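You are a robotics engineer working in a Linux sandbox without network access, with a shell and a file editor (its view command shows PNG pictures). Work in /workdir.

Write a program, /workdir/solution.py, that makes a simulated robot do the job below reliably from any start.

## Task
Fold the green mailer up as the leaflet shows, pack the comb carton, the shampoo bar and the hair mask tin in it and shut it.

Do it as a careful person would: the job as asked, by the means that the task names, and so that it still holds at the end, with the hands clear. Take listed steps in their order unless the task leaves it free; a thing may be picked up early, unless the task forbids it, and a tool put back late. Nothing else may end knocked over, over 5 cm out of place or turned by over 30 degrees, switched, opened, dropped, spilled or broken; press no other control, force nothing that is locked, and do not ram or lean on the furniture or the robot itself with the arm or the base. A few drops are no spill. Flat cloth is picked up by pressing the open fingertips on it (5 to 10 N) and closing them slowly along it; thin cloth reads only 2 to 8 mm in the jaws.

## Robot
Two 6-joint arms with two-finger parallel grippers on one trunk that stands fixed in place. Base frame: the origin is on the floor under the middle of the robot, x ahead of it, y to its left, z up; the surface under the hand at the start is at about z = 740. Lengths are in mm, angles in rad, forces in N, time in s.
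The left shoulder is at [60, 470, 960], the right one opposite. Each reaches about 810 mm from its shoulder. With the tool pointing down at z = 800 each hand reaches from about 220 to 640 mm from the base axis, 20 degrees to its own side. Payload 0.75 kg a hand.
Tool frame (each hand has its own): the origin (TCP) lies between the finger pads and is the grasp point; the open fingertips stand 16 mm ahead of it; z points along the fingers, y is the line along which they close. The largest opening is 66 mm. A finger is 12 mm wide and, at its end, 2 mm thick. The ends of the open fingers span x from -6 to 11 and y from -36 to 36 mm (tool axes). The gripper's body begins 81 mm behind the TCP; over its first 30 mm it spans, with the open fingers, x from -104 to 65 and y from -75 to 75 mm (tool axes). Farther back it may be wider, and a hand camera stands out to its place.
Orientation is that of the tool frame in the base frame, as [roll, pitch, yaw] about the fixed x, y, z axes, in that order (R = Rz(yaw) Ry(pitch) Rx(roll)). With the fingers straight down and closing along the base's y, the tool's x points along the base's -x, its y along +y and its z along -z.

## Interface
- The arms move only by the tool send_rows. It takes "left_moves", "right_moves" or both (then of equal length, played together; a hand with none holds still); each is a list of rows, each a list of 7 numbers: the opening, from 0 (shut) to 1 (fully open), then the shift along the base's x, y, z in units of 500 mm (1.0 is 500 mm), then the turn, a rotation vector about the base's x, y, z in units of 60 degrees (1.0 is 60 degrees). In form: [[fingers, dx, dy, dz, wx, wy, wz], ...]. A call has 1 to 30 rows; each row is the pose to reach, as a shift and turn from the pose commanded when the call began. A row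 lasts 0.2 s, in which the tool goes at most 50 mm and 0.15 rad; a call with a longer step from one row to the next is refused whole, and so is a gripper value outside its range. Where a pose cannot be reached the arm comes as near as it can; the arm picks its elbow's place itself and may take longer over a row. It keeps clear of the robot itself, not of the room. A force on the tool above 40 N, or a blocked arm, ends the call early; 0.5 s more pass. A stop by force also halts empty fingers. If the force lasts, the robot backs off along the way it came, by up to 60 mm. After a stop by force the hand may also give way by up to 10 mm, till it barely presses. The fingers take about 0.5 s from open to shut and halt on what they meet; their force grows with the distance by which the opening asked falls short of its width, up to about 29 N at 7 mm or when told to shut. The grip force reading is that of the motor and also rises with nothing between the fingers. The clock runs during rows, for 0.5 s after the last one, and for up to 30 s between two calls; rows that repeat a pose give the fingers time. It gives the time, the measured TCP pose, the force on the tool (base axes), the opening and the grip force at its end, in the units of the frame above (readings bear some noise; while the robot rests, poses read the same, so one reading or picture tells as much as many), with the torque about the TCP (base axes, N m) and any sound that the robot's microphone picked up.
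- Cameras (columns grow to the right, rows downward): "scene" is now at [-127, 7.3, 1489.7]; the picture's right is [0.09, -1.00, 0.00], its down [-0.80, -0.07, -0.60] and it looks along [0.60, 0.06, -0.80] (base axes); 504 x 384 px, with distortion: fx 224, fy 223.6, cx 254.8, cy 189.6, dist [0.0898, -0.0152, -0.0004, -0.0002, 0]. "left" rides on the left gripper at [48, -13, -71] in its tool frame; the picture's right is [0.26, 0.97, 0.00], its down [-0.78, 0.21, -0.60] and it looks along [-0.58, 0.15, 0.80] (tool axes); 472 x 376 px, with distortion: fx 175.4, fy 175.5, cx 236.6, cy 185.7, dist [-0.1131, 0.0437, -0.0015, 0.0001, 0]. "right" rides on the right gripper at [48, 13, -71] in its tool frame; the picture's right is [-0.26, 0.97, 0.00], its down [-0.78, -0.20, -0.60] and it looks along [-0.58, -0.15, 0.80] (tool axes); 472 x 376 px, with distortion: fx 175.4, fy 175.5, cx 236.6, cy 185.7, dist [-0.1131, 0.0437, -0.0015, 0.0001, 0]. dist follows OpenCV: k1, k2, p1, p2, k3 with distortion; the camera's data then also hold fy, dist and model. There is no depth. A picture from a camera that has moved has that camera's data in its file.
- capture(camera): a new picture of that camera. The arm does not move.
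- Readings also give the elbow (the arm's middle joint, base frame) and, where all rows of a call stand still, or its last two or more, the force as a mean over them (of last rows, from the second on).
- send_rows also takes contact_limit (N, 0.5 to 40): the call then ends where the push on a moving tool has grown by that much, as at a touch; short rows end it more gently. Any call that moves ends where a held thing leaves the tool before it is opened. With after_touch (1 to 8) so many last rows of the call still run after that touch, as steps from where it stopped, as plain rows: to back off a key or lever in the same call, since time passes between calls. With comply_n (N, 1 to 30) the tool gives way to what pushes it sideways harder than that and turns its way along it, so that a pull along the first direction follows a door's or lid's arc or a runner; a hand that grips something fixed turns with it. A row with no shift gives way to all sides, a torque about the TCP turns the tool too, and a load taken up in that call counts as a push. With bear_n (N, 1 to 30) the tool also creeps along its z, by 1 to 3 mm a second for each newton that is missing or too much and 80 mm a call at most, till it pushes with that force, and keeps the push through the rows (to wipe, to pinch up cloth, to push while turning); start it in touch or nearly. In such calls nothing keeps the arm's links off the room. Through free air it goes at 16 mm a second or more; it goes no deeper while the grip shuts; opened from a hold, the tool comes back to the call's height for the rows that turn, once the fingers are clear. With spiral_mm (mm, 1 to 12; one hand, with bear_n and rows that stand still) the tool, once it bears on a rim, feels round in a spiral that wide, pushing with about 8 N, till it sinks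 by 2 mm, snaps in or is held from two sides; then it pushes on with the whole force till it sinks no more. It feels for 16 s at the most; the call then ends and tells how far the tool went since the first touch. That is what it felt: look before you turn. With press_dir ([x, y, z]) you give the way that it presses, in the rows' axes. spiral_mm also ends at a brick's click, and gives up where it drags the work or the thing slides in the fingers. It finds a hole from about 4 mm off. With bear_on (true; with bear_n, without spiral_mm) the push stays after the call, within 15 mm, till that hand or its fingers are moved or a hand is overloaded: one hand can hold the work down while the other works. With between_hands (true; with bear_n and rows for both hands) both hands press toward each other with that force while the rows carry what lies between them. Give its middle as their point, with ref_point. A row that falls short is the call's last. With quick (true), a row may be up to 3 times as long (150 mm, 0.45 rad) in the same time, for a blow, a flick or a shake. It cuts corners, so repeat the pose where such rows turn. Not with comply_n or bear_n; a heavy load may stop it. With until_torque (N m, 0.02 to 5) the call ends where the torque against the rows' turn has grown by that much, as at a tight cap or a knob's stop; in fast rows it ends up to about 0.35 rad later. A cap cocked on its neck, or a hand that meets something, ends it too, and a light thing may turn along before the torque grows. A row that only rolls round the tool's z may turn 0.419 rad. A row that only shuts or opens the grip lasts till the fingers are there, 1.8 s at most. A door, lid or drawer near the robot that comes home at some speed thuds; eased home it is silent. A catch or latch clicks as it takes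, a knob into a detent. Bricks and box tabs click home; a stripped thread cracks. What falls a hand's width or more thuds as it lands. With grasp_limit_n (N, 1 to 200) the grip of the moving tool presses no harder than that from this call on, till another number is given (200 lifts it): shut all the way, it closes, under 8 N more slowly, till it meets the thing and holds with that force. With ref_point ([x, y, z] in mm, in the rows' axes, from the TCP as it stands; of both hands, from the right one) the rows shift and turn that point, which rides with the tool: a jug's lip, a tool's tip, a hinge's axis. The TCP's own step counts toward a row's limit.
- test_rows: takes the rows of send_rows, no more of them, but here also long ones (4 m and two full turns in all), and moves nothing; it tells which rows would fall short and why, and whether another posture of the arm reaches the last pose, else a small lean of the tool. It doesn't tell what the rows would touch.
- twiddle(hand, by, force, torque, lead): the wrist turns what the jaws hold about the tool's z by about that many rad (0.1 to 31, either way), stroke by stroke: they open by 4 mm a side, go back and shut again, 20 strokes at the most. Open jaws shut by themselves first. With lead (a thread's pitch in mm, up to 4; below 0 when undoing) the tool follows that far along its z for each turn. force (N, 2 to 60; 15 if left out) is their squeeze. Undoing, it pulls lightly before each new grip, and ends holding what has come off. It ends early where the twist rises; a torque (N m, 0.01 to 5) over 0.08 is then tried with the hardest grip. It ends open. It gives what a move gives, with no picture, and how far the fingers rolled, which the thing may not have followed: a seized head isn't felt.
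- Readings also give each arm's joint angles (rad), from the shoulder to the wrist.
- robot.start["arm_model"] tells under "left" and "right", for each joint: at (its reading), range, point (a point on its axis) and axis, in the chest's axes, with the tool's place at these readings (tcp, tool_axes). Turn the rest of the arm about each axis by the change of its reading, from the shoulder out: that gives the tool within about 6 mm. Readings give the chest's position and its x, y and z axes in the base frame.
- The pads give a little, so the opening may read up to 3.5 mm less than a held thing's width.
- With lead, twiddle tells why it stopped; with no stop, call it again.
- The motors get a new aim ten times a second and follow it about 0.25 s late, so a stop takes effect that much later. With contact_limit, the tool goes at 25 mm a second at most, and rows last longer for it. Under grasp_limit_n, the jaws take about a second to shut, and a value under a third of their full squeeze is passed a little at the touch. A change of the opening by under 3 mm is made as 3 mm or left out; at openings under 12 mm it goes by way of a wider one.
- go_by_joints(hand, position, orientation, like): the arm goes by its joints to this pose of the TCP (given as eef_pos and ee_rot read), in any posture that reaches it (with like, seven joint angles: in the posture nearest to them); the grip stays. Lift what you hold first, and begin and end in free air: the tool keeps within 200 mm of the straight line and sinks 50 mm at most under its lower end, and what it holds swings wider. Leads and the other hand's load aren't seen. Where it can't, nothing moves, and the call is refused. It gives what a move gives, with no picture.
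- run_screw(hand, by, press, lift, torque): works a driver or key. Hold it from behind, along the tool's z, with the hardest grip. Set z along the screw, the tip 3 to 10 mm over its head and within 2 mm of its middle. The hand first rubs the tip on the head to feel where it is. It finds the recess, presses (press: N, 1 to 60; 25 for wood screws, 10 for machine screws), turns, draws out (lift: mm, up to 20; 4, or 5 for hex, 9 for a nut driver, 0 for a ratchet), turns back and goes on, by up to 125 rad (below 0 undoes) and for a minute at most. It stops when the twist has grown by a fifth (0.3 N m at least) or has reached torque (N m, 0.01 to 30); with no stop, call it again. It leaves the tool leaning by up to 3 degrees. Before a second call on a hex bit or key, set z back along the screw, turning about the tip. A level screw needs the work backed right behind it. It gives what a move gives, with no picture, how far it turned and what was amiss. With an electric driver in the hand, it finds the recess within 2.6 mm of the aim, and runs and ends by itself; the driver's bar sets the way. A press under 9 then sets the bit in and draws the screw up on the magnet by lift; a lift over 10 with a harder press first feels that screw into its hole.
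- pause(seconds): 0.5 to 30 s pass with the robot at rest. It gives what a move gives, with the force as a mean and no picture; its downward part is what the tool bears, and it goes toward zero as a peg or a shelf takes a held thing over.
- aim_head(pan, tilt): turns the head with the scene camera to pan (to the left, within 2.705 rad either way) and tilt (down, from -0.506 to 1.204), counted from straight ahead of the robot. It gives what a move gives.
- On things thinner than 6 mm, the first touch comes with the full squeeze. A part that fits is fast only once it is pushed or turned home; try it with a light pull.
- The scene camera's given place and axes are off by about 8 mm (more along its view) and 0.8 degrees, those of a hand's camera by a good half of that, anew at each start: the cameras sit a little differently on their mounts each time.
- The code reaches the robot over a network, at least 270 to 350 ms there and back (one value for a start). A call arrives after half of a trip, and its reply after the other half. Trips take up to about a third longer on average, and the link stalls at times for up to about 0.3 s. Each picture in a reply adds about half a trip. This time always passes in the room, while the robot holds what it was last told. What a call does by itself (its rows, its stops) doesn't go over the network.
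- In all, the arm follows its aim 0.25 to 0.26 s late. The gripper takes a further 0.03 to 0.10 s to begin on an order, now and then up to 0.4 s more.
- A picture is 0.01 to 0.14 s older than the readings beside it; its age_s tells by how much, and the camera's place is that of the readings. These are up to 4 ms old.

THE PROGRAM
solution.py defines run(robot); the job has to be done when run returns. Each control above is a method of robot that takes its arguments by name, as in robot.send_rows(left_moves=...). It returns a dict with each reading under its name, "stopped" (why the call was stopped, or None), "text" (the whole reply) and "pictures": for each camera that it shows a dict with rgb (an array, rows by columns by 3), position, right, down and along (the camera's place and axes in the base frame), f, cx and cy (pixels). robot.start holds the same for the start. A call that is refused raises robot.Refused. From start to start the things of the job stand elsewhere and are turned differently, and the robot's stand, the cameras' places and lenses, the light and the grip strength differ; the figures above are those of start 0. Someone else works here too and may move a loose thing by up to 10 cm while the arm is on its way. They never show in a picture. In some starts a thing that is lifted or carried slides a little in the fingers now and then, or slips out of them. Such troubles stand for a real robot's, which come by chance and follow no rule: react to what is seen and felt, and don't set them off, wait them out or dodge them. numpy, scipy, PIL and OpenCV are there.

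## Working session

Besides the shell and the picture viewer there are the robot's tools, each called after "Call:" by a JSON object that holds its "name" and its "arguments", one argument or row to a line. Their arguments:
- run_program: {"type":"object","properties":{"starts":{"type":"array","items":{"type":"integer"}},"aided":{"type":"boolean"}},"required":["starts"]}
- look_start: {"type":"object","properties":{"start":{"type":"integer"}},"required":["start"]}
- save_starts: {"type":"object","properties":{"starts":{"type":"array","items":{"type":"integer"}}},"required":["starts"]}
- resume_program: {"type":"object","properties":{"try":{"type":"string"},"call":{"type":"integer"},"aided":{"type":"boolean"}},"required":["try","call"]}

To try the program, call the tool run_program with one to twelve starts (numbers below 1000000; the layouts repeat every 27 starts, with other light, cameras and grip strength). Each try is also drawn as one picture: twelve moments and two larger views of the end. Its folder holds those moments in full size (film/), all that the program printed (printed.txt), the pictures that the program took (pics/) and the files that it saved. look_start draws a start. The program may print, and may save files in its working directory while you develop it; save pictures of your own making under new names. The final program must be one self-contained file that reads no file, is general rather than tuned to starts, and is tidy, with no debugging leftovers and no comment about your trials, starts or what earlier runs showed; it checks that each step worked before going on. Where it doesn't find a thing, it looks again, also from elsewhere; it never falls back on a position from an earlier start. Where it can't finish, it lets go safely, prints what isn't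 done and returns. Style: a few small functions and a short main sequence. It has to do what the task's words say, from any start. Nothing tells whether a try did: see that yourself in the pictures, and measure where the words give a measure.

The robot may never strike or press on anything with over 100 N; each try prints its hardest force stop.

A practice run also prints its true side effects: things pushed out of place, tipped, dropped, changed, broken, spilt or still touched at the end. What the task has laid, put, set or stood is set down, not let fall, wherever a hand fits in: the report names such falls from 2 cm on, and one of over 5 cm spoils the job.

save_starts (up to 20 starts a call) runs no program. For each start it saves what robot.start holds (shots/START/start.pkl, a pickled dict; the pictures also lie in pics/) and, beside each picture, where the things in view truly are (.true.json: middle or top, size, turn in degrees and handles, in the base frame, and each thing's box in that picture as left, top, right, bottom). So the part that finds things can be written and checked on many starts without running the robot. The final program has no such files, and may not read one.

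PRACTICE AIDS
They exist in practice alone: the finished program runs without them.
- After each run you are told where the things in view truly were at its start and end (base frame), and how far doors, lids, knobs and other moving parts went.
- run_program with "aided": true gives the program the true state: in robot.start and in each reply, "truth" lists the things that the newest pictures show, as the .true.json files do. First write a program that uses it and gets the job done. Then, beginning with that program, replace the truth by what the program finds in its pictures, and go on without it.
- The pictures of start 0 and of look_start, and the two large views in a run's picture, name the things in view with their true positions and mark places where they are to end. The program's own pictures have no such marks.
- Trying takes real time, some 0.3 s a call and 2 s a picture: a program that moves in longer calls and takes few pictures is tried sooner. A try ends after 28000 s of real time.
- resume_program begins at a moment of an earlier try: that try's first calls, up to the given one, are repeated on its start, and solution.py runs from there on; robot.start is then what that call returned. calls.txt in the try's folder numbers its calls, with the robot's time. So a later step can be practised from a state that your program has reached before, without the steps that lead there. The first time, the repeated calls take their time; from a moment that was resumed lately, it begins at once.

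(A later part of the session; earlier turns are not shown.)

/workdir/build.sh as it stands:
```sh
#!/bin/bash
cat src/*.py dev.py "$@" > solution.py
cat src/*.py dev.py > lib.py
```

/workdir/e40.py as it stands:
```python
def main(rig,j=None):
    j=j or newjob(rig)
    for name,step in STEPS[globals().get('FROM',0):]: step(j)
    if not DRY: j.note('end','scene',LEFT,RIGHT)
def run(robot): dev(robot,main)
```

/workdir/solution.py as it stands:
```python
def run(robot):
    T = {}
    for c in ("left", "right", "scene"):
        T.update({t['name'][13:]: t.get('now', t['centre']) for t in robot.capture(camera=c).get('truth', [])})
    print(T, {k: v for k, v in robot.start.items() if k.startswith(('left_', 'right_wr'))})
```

```bash
cd /workdir && cat src/e_job.py src/f_walls.py src/g_sides.py
```

```text
# ------------------------------------------------------- the state of work

def axes(lean, toward, camera):
    """Tool axes: the fingers point down, by lean degrees towards one compass direction; the camera is on another."""
    return rot(Z, toward) @ rot(Y, -lean) @ DOWN @ rot(Z, toward + 180 - camera)


def tip_at(point, R, tip=TIP):
    """The tool's pose with axes R and a fingertip at a point."""
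    return pose(np.array(point, float) - R @ tip, R)


def finger(R, way, opening):
    """In the tool's frame, the tip of the finger that lies farther along a direction."""
    return TIP + np.sign(R[:, 1] @ way) * opening / 2 * Y


def through(points, u):
    """The point at 0..1 of a line through evenly timed points."""
    return np.array([np.interp(u, np.linspace(0, 1, len(points)), column) for column in np.transpose(points)])


class Job:
    """Where the mailer and the goods are, how far each crease is bent, and the moves that all steps share."""

    def __init__(self, rig):
        self.rig, self.angles, self.goods, self.bare = rig, {}, {}, []
        self.box, self.head_error = calibrate(rig)

    def panel(self, name, angles):
        """A panel's pose in the mailer's frame, with some creases at other angles than they have."""
        return panel_poses({**self.angles, **angles})[name]

    def shot(self, camera):
        """A new picture, and the true pose of its camera."""
        picture = self.rig.look(camera)
        if camera == "scene":
            return picture, self.head_error @ camera_pose(picture)
        return picture, true_camera(camera, joints_of(camera, picture), self.rig[camera].errors)

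    def locate(self, doubts={}, undone={}):
        """Corrects the mailer's pose and the doubtful angles; takes the undone angles if they fit clearly better."""
        views = [View(*self.shot(hand)) for hand in HANDS]

        def fit_from(guess):
            yield fit_mailer(views, guess, self.angles, doubts)
            if undone:
                *fit, share = fit_mailer(views, guess, self.angles | undone, doubts | dict.fromkeys(undone, 10))
                yield *fit, share - 0.08
        fits = list(fit_from(self.box))
        for camera in ("scene", *HANDS):
            if max(fit[2] for fit in fits) < 0.45:
                guess = search_mailer(*self.shot(camera), self.angles, self.box, 120, 32)
                fits += [] if guess is None else fit_from(guess)
        self.box, self.angles, share = max(fits, key=lambda fit: fit[2])
        require(share > 0.25, "the mailer is not to be seen in the shape that it should have")

    def travel(self, hand, T, opening):
        self.rig.go({hand: by_joints(self.rig[hand], T)}, speed=200, opening={hand: opening})
        self.rig.settle(hand)

    def hover(self, hand, place, opening, doubts={}, undone={}):
        """Goes to a pose that place() gives from the mailer's, and follows the mailer if it has moved."""
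        for _ in range(3):
            aim = place()
            self.travel(hand, aim, opening)
            self.locate(doubts, undone)
            if apart(aim, place()) < 8:
                return

    def park(self, hand):
        self.rig.go({hand: by_joints(self.rig[hand], parked(hand))}, speed=200)

    def watch(self, hand):
        """Puts a free hand where its camera sees the mailer's side."""
        s = -SIDE[hand]
        self.travel(hand, self.box @ tip_at([s * 190, -20, 130], axes(20, 90 + s * 50, 90 - s * 40)), 0)

    def press(self, hand, force, rest=1):
        self.rig.go({}, push={hand: [0, 0, -force]}, rest=rest)

    def back_off(self, hand, distance, opening=None):
        self.press(hand, 0, 0)
        if opening is not None:
            self.rig.go({}, opening={hand: opening}, rest=4)
        self.rig.go({hand: self.rig[hand].goal @ pose([0, 0, -distance])}, rest=2)

    def pinch(self, hand, what, thickness=CARD):
        """Shuts the jaws and makes sure that card of that thickness is between them."""
        self.rig.go({}, opening={hand: 0}, rest=4)
        self.rig.run()
        require(-2.2 < self.rig[hand].gap - thickness < 3, f"the {what} is not in the jaws")

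    def trace(self, hand, shape, keys, speed, steps=4):
        """Goes through the poses and openings that shape gives along a line of keys."""
        for u in np.linspace(0, 1, steps * (len(keys) - 1) + 1)[1:]:
            T, opening = shape(self, hand, *through(keys, u))
            self.rig.go({hand: T}, speed=speed, opening={hand: opening})

    def carry(self, hand, goal, limit=np.inf, lift=4):
        """Slides the held mailer over the table, with its rim short of a limit ahead."""
        grip, start = inv(self.box) @ self.rig[hand].goal, self.box

        def way(u):
            box = between(start, goal, u)
            return pose([min(0, limit - apply(box, RIM)[:, 0].max()), 0, lift * min(1, 8 * u, 8 - 8 * u)]) @ box @ grip
        self.rig.go({hand: way}, speed=70, push={hand: [0, 0, 0]})
        self.box = way(1) @ inv(grip)

    def tilt(self, hand, point, axis, degrees, grip):
        """Tips the held mailer about a line of its own frame."""
        self.rig.go({hand: self.box @ pose(point, rot(axis, degrees)) @ pose(-np.array(point, float)) @ grip}, speed=50)


# ------------------------------------------------ the front and back walls
# Card springs back, so each crease is bent well past its place. The right hand holds the mailer by HANDLE.

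HANDLE = "right back ear"
STATION_FRONT = flat(370, -50, -142)
FRONT_AXES = axes(50, 55, -35)


def peel_handle(job):
    """One fingertip presses beside the ear's crease, the other lifts its edge by friction. Tells whether it is up."""
    rig = job.rig
    grip = lambda angle, z, shift: raised(job.box @ job.panel(HANDLE, {HANDLE: angle}) @ tip_at(
        [146.5 - shift, 88, 0], axes(2.9, 180, 270), TIP - 30 * Y), z)
    job.hover(RIGHT, lambda: grip(-1.5, 30, 0), 60)
    top = max(a for a in range(25, 51, 5) if a == 25 or margin(rig[RIGHT].joints(grip(a, 6, 0))) > 0.06)
    rig.go({RIGHT: grip(-1.5, -1, 0)}, speed=40)
    job.press(RIGHT, 11)
    rig.run()
    rig.go({RIGHT: lambda u: grip(mix(-1.5, 2, u), -2, 2 * u)}, speed=4, opening={RIGHT: 40})
    rig.go({RIGHT: lambda u: grip(mix(2, top, u), -2, 2.5)}, speed=60)
    rig.run(grasp_limit_n=7)
    rig.go({RIGHT: grip(top, 6, 2.5)}, opening={RIGHT: rig[RIGHT].gap + 6}, push={RIGHT: [0, 0, 0]}, rest=1)
    rig.go({RIGHT: grip(top / 2, 55, 0)})
    rig.run(grasp_limit_n=200)
    job.angles[HANDLE] = 18
    job.locate({HANDLE: 12})
    return job.angles[HANDLE] > 8


def handle_grip(job, angle):
    return job.box @ job.panel(HANDLE, {HANDLE: angle}) @ tip_at([127, 88, 1.5], axes(90, 180, 270))


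def take_handle(job):
    """Slips a finger under the peeled ear, pinches it and stands it up."""
    rig, R = job.rig, axes(50, 180, 270)
    low = lambda x, z: job.box @ tip_at([x, 88, z], R, finger(R, -Z, 28))
    job.travel(RIGHT, low(152, 30), 26)
    rig.go({RIGHT: low(150, 5)}, speed=60)
    rig.go({RIGHT: low(129, 5)}, speed=40, rest=2)
    rig.go({RIGHT: handle_grip(job, 40)}, speed=20, opening={RIGHT: 0}, rest=2)
    job.pinch(RIGHT, HANDLE)
    if min(rig[RIGHT].joints(handle_grip(job, angle))[4] for angle in range(40, 91, 5)) < 0.3:
        job.carry(RIGHT, slid(job.box, 0, 0, 16), FAR_EDGE)
    rig.go({RIGHT: lambda u: handle_grip(job, mix(40, 90, u))})
    job.angles[HANDLE] = 90


def under_front_wall(job):
    """The right hand tips the blank so that a left finger gets under its front edge; then it holds the floor down."""
    rig, grip = job.rig, inv(job.box) @ job.rig[RIGHT].goal
    low = lambda y, z: job.box @ tip_at([-24, y, z], FRONT_AXES, finger(FRONT_AXES, -Z, 42))
    rig.go({RIGHT: handle_grip(job, 120)}, rest=3)
    rig.go({RIGHT: job.box @ grip})
    job.travel(LEFT, low(-150, 35), 40)
    job.tilt(RIGHT, [0, 300, 0], X, -3.2, grip)
    rig.go({LEFT: low(-148, 4)}, speed=60, rest=2)
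    rig.go({LEFT: low(-117, 4)}, speed=50)
    job.tilt(RIGHT, [0, 300, 0], X, 0, grip)
    job.back_off(RIGHT, 50, 56)
    job.angles.update({"front": 10, HANDLE: 59})
    job.box = slid(job.box, -3, 4, 0)
    floor = lambda z: job.box @ tip_at([-12, 45, z], axes(25, -125, -35))
    job.travel(RIGHT, floor(85), 56)
    rig.go({RIGHT: floor(2)}, opening={RIGHT: 0})
    job.press(RIGHT, 17)
    job.locate({"front": 8, HANDLE: 10})


def raise_front_wall(job):
    """The left finger swings the wall up and presses it nearly flat on the floor, so that it stays upright."""
    rig = job.rig

    def arc(angle, opening=22):
        tip = apply(job.panel("front", {"front": angle}), [-24, np.interp(angle, [75, 135], [-117, -123]), -1])
        return job.box @ tip_at(tip, FRONT_AXES, finger(FRONT_AXES, -Z, opening + 2))
    rig.go({LEFT: lambda u: arc(mix(10, 70, u), 40)}, speed=70)
    rig.go({LEFT: arc(75)}, opening={LEFT: 22})
    job.angles["front"] = 70
    job.locate({"front": 10}, {"front": 0})
    require(job.angles["front"] > 40, "the front wall has not come up")
    rig.go({LEFT: lambda u: arc(mix(75, 135, u))}, speed=70)
    rig.go({LEFT: lambda u: arc(mix(135, 150, u))}, speed=30, rest=1)
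    for force in (10, 20, 29):
        rig.go({}, push={LEFT: job.box[:3, :3] @ [0, 0.35 * force, -0.94 * force]}, rest=force // 2)
    job.angles.update({"front": 89, "left front ear": -37, "right front ear": -37})
    rig.go({LEFT: lambda u: arc(mix(145, 80, u))}, speed=100, push={LEFT: [0, 0, 0]})
    job.back_off(LEFT, 70)
    job.back_off(RIGHT, 100)
    job.locate({"front": 6, "left front ear": 8, "right front ear": 8})
    require(job.angles["front"] > 75, "the front wall does not stay up")


def raise_back_wall(job):
    """The right hand swings the wall up by its ear, and goes on holding it; a left finger keeps the blank in place."""
    rig = job.rig
    grip = lambda angle, x=0, z=0: job.box @ pose([x, 0, z]) @ job.panel("back", {"back": angle}) @ tip_at(
        [90, 66, 39], axes(66, -90, 90))
    stop = lambda y, z: job.box @ tip_at([42, y, z], axes(50, 60, -30))
    job.travel(LEFT, stop(-105, 40), 0)
    job.hover(RIGHT, lambda: grip(0, 14, 45) @ pose([0, 0, -20]), 60, {HANDLE: 10})
    rig.go({RIGHT: grip(0, 14), LEFT: stop(-75, 10)}, speed=80)
    rig.go({RIGHT: grip(0), LEFT: stop(-64, 10)}, speed=30, opening={RIGHT: 30})
    job.pinch(RIGHT, HANDLE)
    job.angles.update({"back": 45, HANDLE: 90})
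    rig.go({RIGHT: lambda u: grip(45 * u)}, speed=60, rest=4)
    job.back_off(LEFT, 100)
    swing_back(job, 70, 5)
    swing_back(job, 91, 10)
    job.press(RIGHT, 10, 8)


def swing_back(job, angle, force):
    """Turns the back wall by its held ear, and presses the mailer on the table."""
    wall = lambda angle: job.box @ job.panel("back", {"back": angle})
    start = job.angles["back"]
    grip = inv(wall(start)) @ job.rig[RIGHT].goal
    job.rig.go({RIGHT: lambda u: wall(mix(start, angle, u)) @ grip}, speed=70, push={RIGHT: [0, 0, -min(force, 7)]})
    job.press(RIGHT, force)
    job.angles["back"] = angle


def raise_walls(job):
    require(any(peel_handle(job) for _ in range(4)), "the ear could not be lifted off the table")
    take_handle(job)
    job.carry(RIGHT, STATION_FRONT, FAR_EDGE)
    job.locate()
    under_front_wall(job)
    raise_front_wall(job)
    raise_back_wall(job)


# ------------------------------------------------- the ears and side walls

STATION = {LEFT: flat(380, -50, -119), RIGHT: flat(385, 20, -78)}
# Pushing the left back ear in: its angle, the tip's height, and the tool's lean, heading and camera side.
SWEEP = np.array([(0, 35, 52, 20, 172), (28, 35, 50, 30, 163), (50, 35, 41, 40, 150), (75, 35, 34, 50, 135),
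                  (100, 36, 30, 60, 120), (130, 38, 30, 72, 105), (165, 40, 38, 78, 95)], float)


def fold_back_ear(job, hand):
    """Shut fingertips push the ear in from under the lid's wing. Tells whether it has stayed in."""
    rig, s, ear = job.rig, -SIDE[hand], hand + " back ear"

    def at(angle, out=0):
        height, lean, *ways = (np.interp(angle, SWEEP[:, 0], column) for column in SWEEP.T[1:])
        point = apply(job.panel(ear, {ear: angle}), [s * (132 + out), 59 + height, -5])
        return job.box @ tip_at(point, axes(lean, *(90 + s * (90 - np.array(ways)))))
    before = job.angles.get(ear, 0)
    job.travel(hand, raised(at(before - 16, 25), 40), 0)
    rig.go({hand: at(before - 16)})
    for start, end, wall, force in ((before - 16, 65, 92, 22), (65, 110, 82, 4), (110, 165, 92, 22)):
        if hand == LEFT:
            swing_back(job, wall, force)
        job.angles[ear] = end
        rig.go({hand: lambda u: at(mix(start, end, u))}, speed=70, rest=12 if end == 165 else 1)
    job.angles[ear] = 92
    rig.go({hand: lambda u: at(mix(165, 110, u))})
    rig.go({hand: raised(at(105), 60)})
    job.locate({"back": 3}, {ear: min(before, 50)})
    return job.angles[ear] > 70


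def fold_front_ear(job, hand):
    """Pinches the ear from above and turns it in; then it draws the front wall upright by it."""
    rig, ear = job.rig, hand + " front ear"
    grip = lambda angle, up=0: raised(job.box @ job.panel(ear, {ear: angle}) @ tip_at(
        [-SIDE[hand] * 129, -110, 1.5], rot(Z, SIDE[hand] * 11) @ axes(90, 90, 0)), up)
    job.hover(hand, lambda: grip(job.angles[ear], 45), 44, {ear: 8, "front": 3})
    start, front = job.angles[ear], job.angles["front"]
    rig.go({hand: grip(start)}, speed=60)
    job.pinch(hand, ear)
    job.angles[ear] = 85
    rig.go({hand: lambda u: grip(mix(start, 162, u))}, rest=12)
    rig.go({hand: lambda u: grip(mix(162, 85, u))})
    job.angles["front"] = 92
    rig.go({hand: grip(85)}, speed=40)
    job.pinch(hand, ear)
    rig.go({}, opening={hand: 14}, rest=2)
    rig.go({hand: grip(85, 45)})
    job.angles["front"] = front


def fold_ears(job, hand):
    require(any(fold_back_ear(job, hand) for _ in range(2)), f"the {hand} back ear does not stay in")
    if hand == LEFT:
        swing_back(job, 50, 2)
    fold_front_ear(job, hand)


def at_side(job, hand, x, z, lean, opening):
    """The tool with its inner fingertip x out from the middle and z high, leaning outwards; and its opening."""
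    s = -SIDE[hand]
    R = rot(X, 8) @ axes(lean, 90 + 90 * s, 90 - s * np.interp(lean, [0, 30, 43], [0, 35, 90]))
    return job.box @ tip_at([s * x, -10, z], R, finger(R, -s * X, opening)), opening


def curl_side(job, hand):
    """The other hand tips the mailer; the fingers get under the side, stand it up and bend it over the ears."""
    rig, s, other = job.rig, -SIDE[hand], HANDS[hand == LEFT]
    grip = inv(job.box) @ rig[other].goal
    arc = [(96 + r * cos(angle), r * sin(angle), 43, 0)
           for angle, r in ((12, 132), (28, 126), (42, 110), (55, 85), (68, 62), (80, 58), (92, 55))]
    job.travel(hand, *at_side(job, hand, 262, 45, 43, 0))
    job.tilt(other, [-s * 93, 0, 0], Y, -s * 5, grip)
    job.trace(hand, at_side, [(262, 45, 43, 0), (258, 5, 43, 0), (230, 5, 43, 0), arc[0]], 50, 1)
    job.tilt(other, [-s * 93, 0, 0], Y, 0, grip)
    job.angles[hand + " outer"] = 90
    job.trace(hand, at_side, arc, 100, 3)
    rig.go({}, rest=4)
    job.trace(hand, at_side, [arc[-1], (100, 112, 34, 0), (98, 114, 30, 64)], 100)
    job.angles.update({hand + " top": 65, hand + " inner": 14, hand + " front ear": 90, hand + " back ear": 90})
    job.trace(hand, at_side, [(98, 114, 30, 64), (75, 110, 28, 64), (52, 97, 25, 64), (38, 80, 22, 64)], 100, 3)


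def dip_inner_wall(job, hand):
    """The inner finger bends the inner wall down, past the tops of the front and back walls."""
    job.locate({"back": 3, hand + " outer": 3, hand + " top": 5, hand + " inner": 5})
    job.trace(hand, at_side, [(38, 80, 22, 64), (58, 82, 18, 42), (59, 66, 12, 39), (61, 57, 8, 36)], 60, 3)
    job.rig.go({}, rest=6)


def lock_side(job, hand):
    """The jaws bring the inner wall against the outer one, and push it down with a light grip till its tabs click."""
    rig = job.rig
    job.trace(hand, at_side, [(61, 57, 8, 36), (52, 42, 4, 45), (53, 26, 0, 44), (62, 20, 0, 35), (72, 20, 0, 24)],
              80, 3)
    rig.run()
    rig.heard = ""
    for force in (200, 6, 200, 4):
        rig.go({hand: at_side(job, hand, 82, 22, 0, 13)[0]}, speed=30, opening={hand: 13}, push={hand: [0, 0, 0]},
               rest=3)
        rig.run(grasp_limit_n=200)
        rig.squeeze(hand, force)
        rig.go({hand: at_side(job, hand, 84, 17, 0, 9)[0]}, speed=20, push={hand: [0, 0, -13]}, rest=6)
        with suppress(Stopped):
            rig.run()
        if rig.heard.count("click") >= 2:
            break
    job.back_off(hand, 95, 30)
    rig.run(grasp_limit_n=200)
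    job.angles.update({hand + " outer": 90, hand + " top": 85, hand + " inner": 95})
    job.travel(hand, on_side(job, hand, 105), 0)
    job.locate({"back": 2}, {hand + " outer": 48, hand + " top": 40, hand + " inner": 70})
    require(job.angles[hand + " outer"] > 80, f"the {hand} wall's tabs do not hold")


def on_side(job, hand, z):
    return job.box @ tip_at([-SIDE[hand] * 86, -8, z], axes(20, 90, 90 + 90 * SIDE[hand]))


def press_side(job, hand):
    """Shut fingertips press a side wall's tabs all the way home."""
    job.hover(hand, lambda: on_side(job, hand, 105), 0)
    job.rig.go({hand: on_side(job, hand, 75)}, speed=40)
    job.press(hand, 18, 6)
    with suppress(Stopped):
        job.rig.run()
    job.rig.go({hand: on_side(job, hand, 105)}, push={hand: [0, 0, 0]})


def bring_to_left(job):
    """Carries the mailer to the left hand and stands its back wall up. Tells whether it is in good reach there."""
    swing_back(job, 46, 0)
    job.carry(RIGHT, STATION[LEFT], lift=6)
    job.watch(LEFT)
    swing_back(job, 92, 22)
    job.locate({}, {"back": 20})
    require(job.angles["back"] > 80, "the back wall has not come up")
    return apart(job.box, STATION[LEFT]) < 14


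def fold_left_side(job):
    """The right hand holds the back wall, and leans it back where it or the lid's wing is in the way."""
    if not bring_to_left(job):
        bring_to_left(job)
    fold_ears(job, LEFT)
    swing_back(job, 80, 4)
    job.locate({"back": 4})
    curl_side(job, LEFT)
    swing_back(job, 85, 7)
    dip_inner_wall(job, LEFT)
    swing_back(job, 90, 12)
    lock_side(job, LEFT)


def fold_right_side(job):
    """The left hand takes the mailer over, by its finished wall."""
    job.hover(LEFT, lambda: at_side(job, LEFT, 73.5, 105, 0, 30)[0], 30, {HANDLE: 10})
    job.rig.go({LEFT: at_side(job, LEFT, 73.5, 22, 0, 30)[0]}, speed=70)
    job.pinch(LEFT, "left wall", WALL)
    job.back_off(RIGHT, 70, 16)
    job.angles[HANDLE] = 62
    job.locate({"back": 4, HANDLE: 10})
    job.carry(LEFT, STATION[LEFT], lift=2)
    job.press(LEFT, 10)
    job.locate()
    fold_ears(job, RIGHT)
    job.park(RIGHT)
    job.carry(LEFT, STATION[RIGHT])
    job.press(LEFT, 6)
    job.watch(RIGHT)
    job.locate({"back": 3})
    curl_side(job, RIGHT)
    dip_inner_wall(job, RIGHT)
    lock_side(job, RIGHT)
    job.angles.update({"front": 89, "back": 89})
    job.park(RIGHT)
    job.carry(LEFT, STATION_LID)
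    job.back_off(LEFT, 90, 30)
    job.watch(LEFT)
    press_side(job, RIGHT)
    job.park(RIGHT)
    press_side(job, LEFT)
    job.watch(LEFT)
```

```bash
cd /workdir && cat src/h_pack.py src/i_lid.py src/j_main.py; cat dev.py; cat an.py
```

```text
# -------------------------------------------------------- moving the goods

HOVER, CARRY = 60, 32
HUB = [(340, 0), (370, -35), (310, -30), (310, 30), (390, 10)]
STORE = [(x, y) for y in (-640, -770, -705) for x in (350, 480)]
OUTSIDE = np.vstack([HULL] + [[2.5 + x * (5 + 0.28 * d), y * out, 16 - d] for d in (0, 10, 20, 35, 55)
                              for out in (33, 35 + 0.44 * d) for x in (-1, 0, 1) for y in (-1, 1)])


def find(job, name, hand):
    """Looks for a good on the table with the head's camera, then with a hand's from two sides."""
    for camera, roll in (("scene", 0), ("scene", 90), (hand, 0), (hand, 90)):
        if camera == hand or roll:
            middle = job.goods.get(name, flat(430, 150, 0))[:3, 3]
            T = view_pose(job.rig[hand], middle, 330, 10, 0, roll * SIDE[hand])
            job.travel(hand, parked(hand) if T is None or camera != hand else T, OPEN)
        found = find_good(name, *job.shot(camera))
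        if found is not None:
            job.goods[name] = found
            return
    raise Failed(f"the {name} was not found")


def clearance(job, T, name):
    """How far the open hand at T stays from the other goods, the robot's stand and the table's far side."""
    points = apply(T, OUTSIDE)
    high = points[points[:, 2] > TABLE + 40]
    gaps = [high[high[:, 2] < 860, 0].min(initial=999) - 195, max(640, T[0, 3] + 90) - high[:, 0].max()]
    for other in job.goods.keys() - {name}:
        beside = abs(apply(inv(job.goods[other]), points)) - np.multiply(GOODS[other], [0.5, 0.5, 1])
        gaps.append(np.linalg.norm(np.maximum(beside, 0), axis=1).min())
    return min(gaps)


def level_way(arm, start, grip, goal):
    """The tool's path that carries a thing straight and level, turning it the way that the joints allow."""
    a, b = arm.joints(start @ grip), arm.joints(goal @ grip)
    heading = lambda u: (true_tool(arm.name, mix(a, b, u), arm.errors) @ inv(grip))[:3, 0]
    return lambda u: raised(pose(mix(start[:3, 3], goal[:3, 3], u), frame(Z, heading(u))) @ grip, CARRY)


def plan_move(job, hand, name, goals, grips):
    """The best (pose of the good, grip, goal) for moving it in one go; or None."""
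    arm = job.rig[hand]

    def cost(T):
        room = min(margin(arm.joints(raised(T, z))) for z in (0, HOVER))
        gap = clearance(job, T, name) if room > 0.05 else 0
        return np.inf if gap < 2 else -60 * min(room, 0.5) - 2 * min(gap, 14)
    sources, plans = [slid(job.goods[name], 0, 0, yaw) for yaw in range(0, 360, 20 if name == TIN else 180)], []
    for lean, shift in grips:
        grip = tip_at([shift, 0, 10], axes(lean, 180, 0), TIP - 5 * Z)
        ends = [(cost(goal @ grip) + 0.05 * apart(pose(goals[0][:3, 3]), pose(goal[:3, 3])), goal) for goal in goals]
        for source in sources:
            price, roll = cost(source @ grip) + 0.3 * abs(lean) + 0.5 * shift, arm.joints(source @ grip)[5]
            plans += [(price + more + 2 * abs(arm.joints(goal @ grip)[5] - roll), source, grip, goal)
                      for more, goal in ends if price + more < np.inf]
    for _, *plan in sorted(plans, key=lambda plan: plan[0]):
        way = level_way(arm, *plan)
        if min(margin(arm.joints(way(u))) for u in np.linspace(0, 1, 12)) > 0.05:
            return plan
    return None


def holds(job, hand, name):
    job.rig.run()
    return -7 < job.rig[hand].gap - GOODS[name][1] < 5


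def grasp(job, hand, name, T):
    """Comes down to T, takes the good gently and lifts it. Tells whether it is held."""
    rig = job.rig
    rig.go({hand: by_joints(rig[hand], raised(T, HOVER))})
    rig.go({hand: raised(T, 25)}, speed=70)
    rig.go({hand: T}, speed=50, rest=1)
    rig.squeeze(hand, 8)
    rig.go({hand: raised(T, CARRY)}, speed=70, rest=2)
    return holds(job, hand, name)


def pick(job, hand, name, goals, grips):
    """Takes a good so that it can be set down at one of the goals. Gives the plan, or None if there is none."""
    aside = 0
    for _ in range(7):
        plan = plan_move(job, hand, name, goals, grips)
        if plan is None:
            job.park(hand)
            return None
        source, grip, goal = plan
        job.travel(hand, between(raised(source @ grip, HOVER), parked(hand), aside), OPEN)
        seen = find_good(name, *job.shot(hand), source[:2, 3], (140, 140))
        if seen is None:
            find(job, name, hand)
            aside = (aside + 0.1) % 0.3
            continue
        job.goods[name] = seen
        seen = pose(seen[:3, 3], source[:3, :3]) if name == TIN else min(
            (seen, slid(seen, 0, 0, 180)), key=lambda T: apart(T, source))
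        if apart(seen, source) < 8 and grasp(job, hand, name, seen @ grip):
            return seen, grip, goal
    raise Failed(f"the {name} could not be picked up")


def set_down(job, hand, name, goal, grip, spare):
    """Tells whether the good was still in the jaws when it got there."""
    job.rig.go({hand: goal @ grip}, speed=50, rest=2)
    held = holds(job, hand, name)
    job.rig.go({}, opening={hand: min(OPEN, GOODS[name][1] + spare)}, rest=3)
    job.rig.run(grasp_limit_n=200)
    return held


def shift(job, hand, name, spots, leans=(0, 12, -12, 25, -25, 35, 45)):
    """Moves a good to one of some spots on the table. Tells whether this hand can."""
    goals = [pose([*spot, TABLE + 2], rot(Z, yaw)) for spot in spots for yaw in range(0, 360, 20)]
    grips = [(lean, along) for lean in leans for along in (0, 25)[:1 + (name == COMB)]]
    for _ in range(4):
        plan = pick(job, hand, name, goals, grips)
        if plan is None:
            return False
        _, grip, goal = plan
        job.rig.go({hand: level_way(job.rig[hand], *plan)}, speed=150)
        done = holds(job, hand, name) and set_down(job, hand, name, goal, grip, 14)
        job.rig.go({hand: raised(goal @ grip, HOVER)})
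        job.park(hand)
        if done:
            job.goods[name] = raised(goal, -2)
            return True
        find(job, name, hand)
    raise Failed(f"the {name} keeps slipping from the fingers")


def draw_near(job, name):
    """Drags a good that cannot be gripped towards the nearer shoulder, with the fingertips on its top."""
    rig, hand = job.rig, LEFT if job.goods[name][1, 3] > 0 else RIGHT

    def touch(good, nearer):
        top = apply(good, GOODS[name][2] * Z)
        away = (top - shoulder(hand)) * [1, 1, 0]
        lean = np.interp(np.linalg.norm(away) - nearer, [560, 700], [15, 44])
        return tip_at(top - nearer * unit(away), leaning(hand, top, lean))
    job.travel(hand, raised(touch(job.goods[name], 30), HOVER), 16)
    seen = find_good(name, *job.shot(hand), job.goods[name][:2, 3], (20, 20))
    if seen is not None:
        far = np.clip(np.linalg.norm((seen[:3, 3] - shoulder(hand))[:2]) - 565, 40, 100)
        rig.go({hand: raised(touch(seen, 6), 20)})
        rig.go({hand: touch(seen, 6)}, speed=30)
        job.press(hand, 5, 4)
        rig.go({hand: lambda u: touch(seen, 6 + far * u)}, speed=40, rest=2)
        job.back_off(hand, HOVER)
    job.park(hand)
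    find(job, name, hand)


def free_of_goods(job, spots, name, distance):
    return [spot for spot in spots if all(np.linalg.norm(job.goods[other][:2, 3] - spot) > distance
                                          for other in job.goods.keys() - {name})]


def store(job, name, spots):
    """Brings a good to one of some spots on the right; the left hand fetches what the right one cannot reach."""
    spots = free_of_goods(job, spots, name, 125)[:2]
    for _ in range(4):
        if shift(job, RIGHT, name, spots, (0, 12, -12, 25, -25)):
            return
        if job.goods[name][1, 3] > -200 and not job.angles:
            shift(job, LEFT, name, free_of_goods(job, HUB, name, 110))
        if shift(job, RIGHT, name, spots):
            return
        draw_near(job, name)
    raise Failed(f"the {name} cannot be reached")


def set_aside(job):
    """Moves the goods out of the way of the folding, to bare table."""
    for name in GOODS:
        find(job, name, LEFT)
    picture, camera = job.shot("scene")
    wood, patch = colour_mask(picture, "wood"), grid(np.linspace(-70, 70, 8), np.linspace(-70, 70, 8), [TABLE])
    job.bare = [spot for spot in STORE if sample(wood, project(picture, camera, patch + [*spot, 0])).mean() > 0.9]
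    for name in sorted(GOODS, key=lambda name: np.linalg.norm(job.goods[name][:2, 3] - HUB[0])):
        store(job, name, job.bare)


def put_in(job, name, height, plan):
    """Carries a held good in over the right wall and sets it down. Tells whether it is in the box."""
    rig, (source, grip, goal) = job.rig, plan
    goal = inv(job.box) @ goal
    at = lambda x, y, z: job.box @ pose([x, y, z], goal[:3, :3])
    rig.go({RIGHT: level_way(rig[RIGHT], source, grip, at(245, -50, 0))}, speed=150)
    rig.go({RIGHT: at(235, -50, 88) @ grip})
    rig.settle(RIGHT)
    job.locate()
    if not holds(job, RIGHT, name):
        return False
    rig.go({RIGHT: at(0, -28, 88) @ grip}, rest=1)
    held = holds(job, RIGHT, name)
    if held:
        held = set_down(job, RIGHT, name, job.box @ goal, grip, 6)
        rig.go({RIGHT: at(0, goal[1, 3], height + 22) @ grip}, speed=50)
        rig.go({RIGHT: at(0, -28, 88) @ grip}, speed=70)
    inside = held or height_in_box(job, name, (height, CARD)) is not None
    rig.go({RIGHT: at(235, -50, 88) @ grip}, speed=150)
    return inside


def height_in_box(job, name, heights):
    """The height, of some, at which the hands' cameras see a good lie in the box; or None."""
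    for hand in (RIGHT, LEFT):
        shot = job.shot(hand)
        for height in heights:
            seen = find_good(name, *shot, job.box[:2, 3], (70, 70), TABLE + height)
            if seen is not None and (abs(apply(inv(job.box), seen[:3, 3])[:2]) < [70, 45]).all():
                return height
    return None


def pack_good(job, name, height):
    """Sets a good in the middle of the box, on what lies there up to a height."""
    y, over, yaws, lean = (-5, 3, (0, 180), 0) if name == COMB else (-2, 1, (90,), -12)
    for _ in range(5):
        goals = [job.box @ pose([0, y, height + over], rot(Z, yaw)) for yaw in yaws]
        plan = pick(job, RIGHT, name, goals, [(lean, 0)])
        if plan is None:
            store(job, name, job.bare)
        elif put_in(job, name, height, plan):
            return
        else:
            job.park(RIGHT)
            find(job, name, RIGHT)
    raise Failed(f"the {name} could not be brought into the box")


def pack(job):
    height = CARD
    for name in GOODS:
        pack_good(job, name, height)
        height += GOODS[name][2]
    for hand in HANDS:
        job.park(hand)


# ----------------------------------------------------------------- the lid

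STATION_LID = flat(405, -15, -90)


def hold_wall(job, hand):
    grip = lambda out: job.box @ tip_at([-SIDE[hand] * 88.5, -30, 54], axes(26, 90, 90)) @ pose([0, 0, -out])
    job.hover(hand, lambda: grip(65), 36)
    job.rig.go({hand: grip(0)}, speed=60)
    job.pinch(hand, hand + " wall", WALL)
    job.press(hand, 10)


def crease_tuck(job):
    """Bends the tuck by its right edge, only so far that it will bear on the front wall and keep the lid shut."""
    rig = job.rig
    grip = lambda angle, out=0: job.box @ job.panel("tuck", {"tuck": angle}) @ tip_at(
        [51, 270, 1.5], axes(90, 210, 120)) @ pose([0, 0, -out])
    job.travel(RIGHT, grip(0, 60), 50)
    rig.go({RIGHT: grip(0)}, speed=60)
    job.pinch(RIGHT, "tuck")
    job.angles["tuck"] = 63
    rig.go({RIGHT: lambda u: grip(120 * u)}, rest=6)
    rig.go({RIGHT: lambda u: grip(mix(120, 65, u))})
    job.pinch(RIGHT, "tuck")
    rig.go({}, opening={RIGHT: 20}, rest=2)
    rig.go({RIGHT: grip(65, 70)})
    job.park(RIGHT)


def at_wing(job, hand, angle, out=0):
    """The tool, from the side, with its front fingertip on a wing and the other behind the lid; and its opening."""
    s, wing = -SIDE[hand], hand + " wing"
    tip = apply(job.panel(wing, {wing: angle}), [s * 128, 184, -1.5])
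    R, opening = axes(75, 90 + 90 * s, 90 + 90 * s), np.clip(64 - tip[1] + (175 - angle) / 6, 0, OPEN)
    return job.box @ tip_at(tip, R, finger(R, -Y, opening)) @ pose([0, 0, -out]), opening


def fold_wing(job, hand):
    """A finger sweeps the wing round; then the jaws squeeze it against the lid. Tells whether they had it."""
    job.travel(hand, *at_wing(job, hand, -25, 50))
    job.trace(hand, at_wing, [(-25, 50), (-25, 0)], 70, 1)
    job.trace(hand, at_wing, [(-25,), (175,)], 70, 20)
    job.rig.go({}, opening={hand: 0}, rest=11)
    job.rig.run()
    folded = 5.5 < job.rig[hand].gap < 14
    job.trace(hand, at_wing, [(175,), (95,)], 120, 8)
    job.angles[hand + " wing"] = 96 * folded
    job.trace(hand, at_wing, [(95, 0), (95, 60)], 120, 1)
    return folded


def over_lid(job, panel, y, angles, pitch, way, opening, up):
    """The tool with one fingertip on the outside of the lid or the tuck; and its opening."""
    tip = apply(job.panel(panel, angles), [14, y, -1.5]) + up * Z
    R = rot(X, pitch) @ axes(np.interp(angles["lid"], [0, 30], [34, 20]), 180, 0)
    return job.box @ tip_at(tip, R, finger(R, way, opening)), opening


def astride_tuck(job, hand, lid, tuck, r, up):
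    """One fingertip is on the tuck, r from its crease, and one on the lid."""
    pitch = np.interp(lid, [30, 45, 58, 66], [0, 17, 28, 33])
    opening = min(OPEN, (r * sin(tuck) + 3) / cos(lid - pitch))
    return over_lid(job, "tuck", 245 + r, {"lid": lid, "tuck": tuck}, pitch, -Y, opening, up)


def on_lid(job, hand, lid, pitch, opening, up):
    return over_lid(job, "lid", 207, {"lid": lid}, pitch, Y, opening, up)


def steer_tuck(job):
    """The left fingers, on edge, hold the box down; the right jaws steer the tuck in behind the front wall."""
    on_wall = lambda z: job.box @ tip_at([-85, -33, z], axes(65, 0, 0))
    job.hover(LEFT, lambda: on_wall(112), 0, {"tuck": 4, "lid": 4})
    job.rig.go({LEFT: on_wall(81)}, speed=40)
    job.press(LEFT, 11, 3)
    lid, tuck = np.clip(job.angles.get("lid", 0), 0, 44), job.angles["tuck"]
    keys = [(max(lid, key[0]), *key[1:]) for key in (
        (0, tuck, 46, 30), (0, tuck, 46, 0), (5, 95, 44, 0), (15, 124, 41, 0), (30, 130, 38, 2), (45, 132, 38, 6),
        (57, 132, 38, 6), (66, 126, 37, 2))]
    job.travel(RIGHT, *astride_tuck(job, RIGHT, *keys[0]))
    job.trace(RIGHT, astride_tuck, keys[:2], 50)
    job.press(RIGHT, 5)
    job.trace(RIGHT, astride_tuck, keys[1:], 30)
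    job.trace(RIGHT, on_lid, [(66, 33, 40, 0), (68, 10, OPEN, 0)], 40)
    job.press(LEFT, 0, 3)
    job.rig.go({LEFT: on_wall(96)}, speed=20, rest=2)
    job.back_off(LEFT, 70)


def press_lid(job):
    """Presses the lid home from where the right hand is. Tells whether it has stayed shut."""
    job.trace(RIGHT, on_lid, [(68, 10, OPEN, 0), (90, 10, OPEN, 0)], 30, 8)
    job.press(RIGHT, 12, 8)
    job.press(RIGHT, 0)
    job.trace(RIGHT, on_lid, [(90, 10, OPEN, 0), (90, 10, OPEN, 60)], 40, 1)
    job.park(RIGHT)
    job.angles.update({"lid": 91, "tuck": 89})
    beside = lambda: job.box @ tip_at([-230, -40, 122], axes(85, 0, 0))
    job.hover(LEFT, beside, OPEN, {"lid": 8}, {"lid": 50, "tuck": 60})
    return job.angles["lid"] > 87.5


def shut_lid(job):
    """Steers the tuck in unless it is in already, and presses the lid. Tells whether that has stayed shut."""
    if job.angles.get("lid", 0) < 65:
        steer_tuck(job)
    else:
        job.travel(RIGHT, *on_lid(job, RIGHT, 68, 10, OPEN, 20))
    return press_lid(job)


def shut(job):
    for hand, other in ((RIGHT, LEFT), (LEFT, RIGHT)):
        hold_wall(job, other)
        if hand == RIGHT:
            crease_tuck(job)
        require(any(fold_wing(job, hand) for _ in range(2)), f"the {hand} wing could not be folded")
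        job.back_off(other, 80, 30)
        job.park(other)
        job.park(hand)
    require(any(shut_lid(job) for _ in range(3)), "the lid does not stay shut")
    job.park(LEFT)
    job.rig.run()


# ----------------------------------------------------------- main sequence

STEPS = [("setting the goods aside", set_aside), ("raising the front and back walls", raise_walls),
         ("folding the left side", fold_left_side), ("folding the right side", fold_right_side),
         ("packing the goods", pack), ("shutting the lid", shut)]


def let_go(rig, hand):
    """Lowers a held good till it stands, opens the jaws, and takes the hand out of the way."""
    arm = rig[hand]
    if arm.opening == 0 and arm.gap > 30:
        with suppress(Stopped):
            rig.go({hand: raised(arm.goal, TABLE + 22 - arm.goal[2, 3])}, speed=40)
            rig.run(contact_limit=8)
    rig.go({}, opening={hand: min(OPEN, arm.gap + 12)}, rest=4)
    rig.go({hand: arm.goal @ pose([0, 0, -90])})
    rig.go({hand: by_joints(arm, parked(hand))})
    rig.run()


def run(robot):
    rig, steps = Rig(robot), list(STEPS)
    try:
        job = Job(rig)
        while steps:
            steps[0][1](job)
            steps.pop(0)
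        print("The mailer is folded, packed and shut.")
    except (Failed, robot.Refused) as trouble:
        print(f"Stopped: {trouble}. Not done: {', '.join(name for name, _ in steps)}.")
        for hand in HANDS:
            rig.forget()
            with suppress(Failed, robot.Refused):
                let_go(rig, hand)


# ---- development helpers
np.set_printoptions(precision=1,suppress=True,linewidth=200)
import pickle, base64, zlib, traceback, sys
class Spy:
    """Counts calls, logs replies and truth."""
    def __init__(s,robot,n=0):
        s.r=robot; s.start=robot.start; s.Refused=robot.Refused; s.n=n; s.log=[]; s.truth={}; s.note(robot.start); s.t=robot.start.get('t',0)
    def note(s,o):
        for t in o.get('truth') or []: s.truth[t['name'].replace('green mailer ','')]=dict(t,n=s.n)
    def __getattr__(s,name):
        f=getattr(s.r,name)
        def call(**k):
            o=f(**k); s.n+=1; s.note(o); s.t=o.get('t',s.t)
            s.log.append((s.n,name,k,o))
            if name in('send_rows','go_by_joints'):
                extra=[l for l in o['text'].split('\n') if not l.startswith(('t:','left_','right_','chest','head','left joints allow','right joints allow'))]
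                if extra: print('   [%d]'%s.n,extra)
            return o
        return call
SHORT={'front wall':'F','back wall':'B','left front ear':'lfe','right front ear':'rfe','left back ear':'lbe','right back ear':'rbe','left outer wall':'LO','left wall top':'LT','left inner wall':'LI','right outer wall':'RO','right wall top':'RT','right inner wall':'RI','lid':'lid','left lid wing':'lw','right lid wing':'rw','tuck flap':'tuck'}
OUT=[]
def say(*a):
    OUT.append(' '.join(str(x) for x in a)); print(*a)
def tell(rig,label='',cams=(),B=None,flush=True):
    if flush: rig.run()
    r=rig.robot; n0=r.n-(0 if flush else 1)
    for c in cams: rig.look(c)
    T=r.truth; m=T.get('green mailer')
    s='[%d %.0fs] %s '%(r.n,r.t,label)
    if m: s+='box%s %d t%d%s | '%([int(v) for v in m['centre']],m['yaw'],m['tilt'],'' if m['n']>=n0 else '?')
    s+=' '.join('%s%d'%(v,T[k]['now']) for k,v in SHORT.items() if k in T and T[k]['n']>=n0 and abs(T[k]['now'])>=1)
    for sd,a in (('left','L'),('right','R')):
        v=[T.get(sd+k) for k in (' outer wall',' wall top',' inner wall')]
        if all(v) and min(t['n'] for t in v)>=n0 and sum(t['now'] for t in v)>250:
            o,t,i=np.cumsum([t['now'] for t in v]); s+=' %stab%.1f/%.1f'%(a,93+71*cos(o)+7*cos(t)+70*cos(i),1.5+71*sin(o)+7*sin(t)+70*sin(i))
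    if B is not None and m:
        for g in GOODS:
            t=T.get(g)
            if t and t['n']>n0 and np.hypot(*np.subtract(t['centre'],m['centre'])[:2])<110: s+=' %s%s t%d'%(g[:4],apply(inv(flat(*m['centre'][:2],m['yaw'])),t['centre']).astype(int),t['tilt'])
    for h in HANDS:
        a=rig[h]
        if a.tool[2,3]<950: s+=' | %s %s e%s F%s g%.0f'%(h[0],np.round(apply(inv(B) if B is not None else np.eye(4),apply(a.tool,TIPDEV))).astype(int),np.round((inv(B)[:3,:3] if B is not None else np.eye(3))@diff(a.goal,a.tool)[:3]).astype(int),np.round(a.force).astype(int),a.gap)
    say(s)
TIPDEV=np.array([2.5,0,16.])
STATES={}
def keep(rig,**k):
    r=rig.robot; rig.robot=None; rep=rig.reply; rig.reply=None
    STATES[r.n]=pickle.dumps(dict(rig=rig,**k)); rig.robot=r; rig.reply=rep; say('KEPT at call',r.n)
class _U(pickle.Unpickler):
    def find_class(s,m,n): return globals()[n] if n in ('Rig','Arm','Survey','Mailer','Job') else super().find_class(m,n)
def dev(robot,fn):
    import io
    sys.modules.setdefault(__name__,type(sys)(__name__)).__dict__.update({k:v for k,v in globals().items() if isinstance(v,type)})
    st=globals().get('RESUME')
    spy=Spy(robot,st[0] if st else 0)
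    try:
        if st:
            k=_U(io.BytesIO(zlib.decompress(base64.b64decode(st[1])))).load(); k['rig'].robot=spy; k['rig'].reply=robot.start; fn(**k)
        else: fn(Rig(spy))
    except Exception: say('EXC',str(sys.exc_info()[1])[:90],[(f.name,f.lineno) for f in traceback.extract_tb(sys.exc_info()[2])[2:]])
    pickle.dump(STATES,open('states.pkl','wb')); pickle.dump([(n,m,k,{a:b for a,b in o.items() if a!='pictures'}) for n,m,k,o in spy.log],open('log.pkl','wb')); open('out.txt','w').write('\n'.join(OUT)+'\n')
    print('\n'*3000)

DRY=False
def _note(self,label,*cams):
    tell(self.rig,label,cams,self.box)
LONG={'front':'front wall','back':'back wall','tuck':'tuck flap','lid':'lid'}
for _s in ('left','right'): LONG.update({_s+' front ear':_s+' front ear',_s+' back ear':_s+' back ear',_s+' outer':_s+' outer wall',_s+' top':_s+' wall top',_s+' inner':_s+' inner wall',_s+' wing':_s+' lid wing'})
_real_locate=Job.locate
_fit=fit_mailer; FITS=[]
def fit_mailer(*a):
    r=_fit(*a); FITS.append(r); return r
def _locate(self,doubts={},undone={}):
    if DRY: return True
    B0=self.box; n0=self.rig.robot.n; del FITS[:]
    try: _real_locate(self,doubts,undone)
    finally:
        T=self.rig.robot.truth; m=T.get('green mailer')
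        s='   [%d] moved %s fit%.2f'%(self.rig.robot.n,local(B0,self.box)[[0,1,5]],max([f[2] for f in FITS] or [0]))
        if m and m['n']>n0 and hasattr(self,'gauge'): s+=' err%s'%local(self.gauge@flat(m['centre'][0],m['centre'][1],m['yaw']),self.box)[[0,1,5]]
        for n in {**doubts,**undone}: t=T.get(LONG[n]); s+=' %s %.0f(%s)'%(SHORT[LONG[n]],self.angles.get(n,0),'%.0f'%t['now'] if t and t['n']>n0 else '?')
        if undone and len(FITS)>1: s+=' ALT %+.2f '%(FITS[1][2]-FITS[0][2])+' '.join('%s%.0f'%(SHORT[LONG[n]],FITS[1][1][n]) for n in undone)
        say(s); tell(self.rig,sys._getframe(1).f_code.co_name.replace('hover',sys._getframe(2).f_code.co_name),(),self.box,False)
Arm.tool=property(lambda s:true_tool(s.name,s.q,s.errors))
_read=Arm.read
def _rd(s,r): _read(s,r); s.force=np.array(r[s.name+'_wrist_force'])
Arm.read=_rd
def newjob(rig):
    j=Job(rig)
    rig.look('scene'); m=rig.robot.truth['green mailer']; j.gauge=j.box@inv(flat(m['centre'][0],m['centre'][1],m['yaw'])); say('gauge',local(flat(m['centre'][0],m['centre'][1],m['yaw']),j.box)[[0,1,5]],'t',rig.robot.t)
    return j
_find_good=find_good; CUR=[None]
def find_good(name,*a):
    G=_find_good(name,*a); self=CUR[0]
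    if DRY or self is None: return G
    t=self.rig.robot.truth.get(name); s='   [%d] %s '%(self.rig.robot.n,name)
    if G is None: s+='NOT SEEN'
    else:
        if name in self.goods: s+='moved %s'%diff(self.goods[name],G)[:2]
        if t and t['n']>=self.rig.robot.n and hasattr(self,'gauge'): e=diff(self.gauge@flat(*t['centre'][:2],t['yaw']),G); s+=' err%s %.0f'%(e[:2],0 if name==TIN else (e[5]+90)%180-90)
    say(s); return G
Job.note=_note; Job.locate=_locate
def _wrap(name):
    f=globals()[name]
    def g(job,*a,**k):
        CUR[0]=job
        if not DRY: say('>>',name,*[x for x in a if isinstance(x,str)]); keep(job.rig,j=job)
        else: tell(job.rig,'before '+name)
        r=f(job,*a,**k)
        if r is not None and not r: say('FALSE',name)
        return r
    globals()[name]=g
for _n in 'set_aside raise_walls peel_handle take_handle under_front_wall raise_front_wall raise_back_wall fold_left_side fold_right_side fold_back_ear fold_front_ear curl_side dip_inner_wall lock_side press_side pack pack_good shut crease_tuck fold_wing shut_lid steer_tuck press_lid'.split(): _wrap(_n)
STEPS=[(n,globals()[f.__name__]) for n,f in STEPS]
_go0=Rig.go; MG={}
def _go1(self,paths,*a,**k):
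    n0=len(self.queue); _go0(self,paths,*a,**k)
    for h in paths:
        q=min((row[h][0] for row in self.queue[n0:]),key=margin)
        if margin(q)<0.1 and not DRY:
            f=sys._getframe(1)
            while f.f_code.co_name in('travel','hover','trace','park','back_off','watch','carry','tilt'): f=f.f_back
            say('MARGIN',f.f_code.co_name,h[0],'%.2f'%margin(q),np.degrees(q).astype(int))
Rig.go=_go1
# an.py [RUN] : one compact story per start
import sys,glob,re
run=sys.argv[1] if len(sys.argv)>1 else sorted(glob.glob('runs/*'))[-1][5:8]
def val(l,k):
    m=re.search(r'(?<![A-Za-z])'+k+r'(-?\d+)',l.split('|')[1] if '|' in l else ''); return m[1] if m else '_'
KEYS={'peel_handle':'rbe','raise_front_wall':'F','fold_left_side':'B F','fold_back_ear':'lbe rbe','dip_inner_wall':'B LT RT','lock_side':'LT RT','put_in':'','steered':'lid tuck','steer_tuck':'lid tuck lw rw','press_side':'LT RT','end':'lid tuck F B LT RT lw rw'}
for d in sorted(glob.glob(f'runs/{run}_*')):
    try: L=open(d+'/out.txt').read().splitlines()
    except Exception: print(d,'no log'); continue
    o=[]; kept=[]; step=''
    for l in L:
        m=re.match(r'\[(\d+) (\d+)s\] (.*?) box',l)
        if m:
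            lab=m[3]; k=KEYS.get(lab)
            if k: o.append(''.join(w[0] for w in lab.split('_'))+':'+'/'.join(val(l,x) for x in k.split()))
            if lab=='end': o.append(m[2]+'s')
            g=re.findall(r'(?:comb|sham|hair)\[.*?\] t\d+',l)
            if g and lab=='steer_tuck' and not any('comb[' in x or 'hair[' in x for x in o): o.append(re.sub(r'\[ +','[',re.sub(' +',' ',' '.join(g))))
        m=re.search(r'\[(\d+)\] moved (\[.*?\]).*fit([\d.]+)(?: err(\[.*?\]))?',l)
        if m:
            f=lambda s:max(abs(float(x)) for x in s[1:-1].split())
            if float(m[3])<0.5 or f(m[2])>12 or (m[4] and f(m[4])>5): o.append('{%s mv%.0f fit%s err%s}'%(m[1],f(m[2]),m[3],'%.0f'%f(m[4]) if m[4] else '?'))
        if 'ALT' in l and float(re.search(r'ALT (\S+)',l)[1])>0: o.append('A'+re.search(r'ALT (\S+)',l)[1].replace('0.','.'))
        if 'NOT SEEN' in l or l.startswith(('EXC','FALSE')): o.append('\n  '+l.strip()[:260]+'\n  ')
        if l.startswith('MARGIN') and not l.split()[1] in 'grasp pick shift set_down peel_handle'.split(): o.append('M:'+'/'.join(l.split()[1:4]))
        if l.startswith('>>'): step=l[3:]
        if l.startswith('KEPT'): kept.append(step+'@'+l.split()[-1])
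    P=[l.strip() for l in open(d+'/printed.txt') if re.match(r'   \[\d+\] \[',l)]
    extra=[l[:150] for l in P if 'left the tool' not in l and 'heard: click' not in l]
    bad=any(l.startswith(('EXC','FALSE')) for l in L)
    print(d[5:],' '.join(o),'clicks',[l[1:l.index(']')] for l in P for _ in range(l.count('click'))],kept[-4:] if bad else '',*extra[:4])
```

```bash
cd /workdir && ./build.sh e40.py && python3 dry.py e40.py L 0 2>&1 | tail -3
```

```text
  622s before press_lid {'r.fing-tuck': 0, 'r.fing-lid': 0, 'r.rail-tuck': 0, 'r.cam-tuck': 0} 
  638s end {'r.rail-tuck': 0, 'r.fing-tuck': 0} 
0 rows time 638
```

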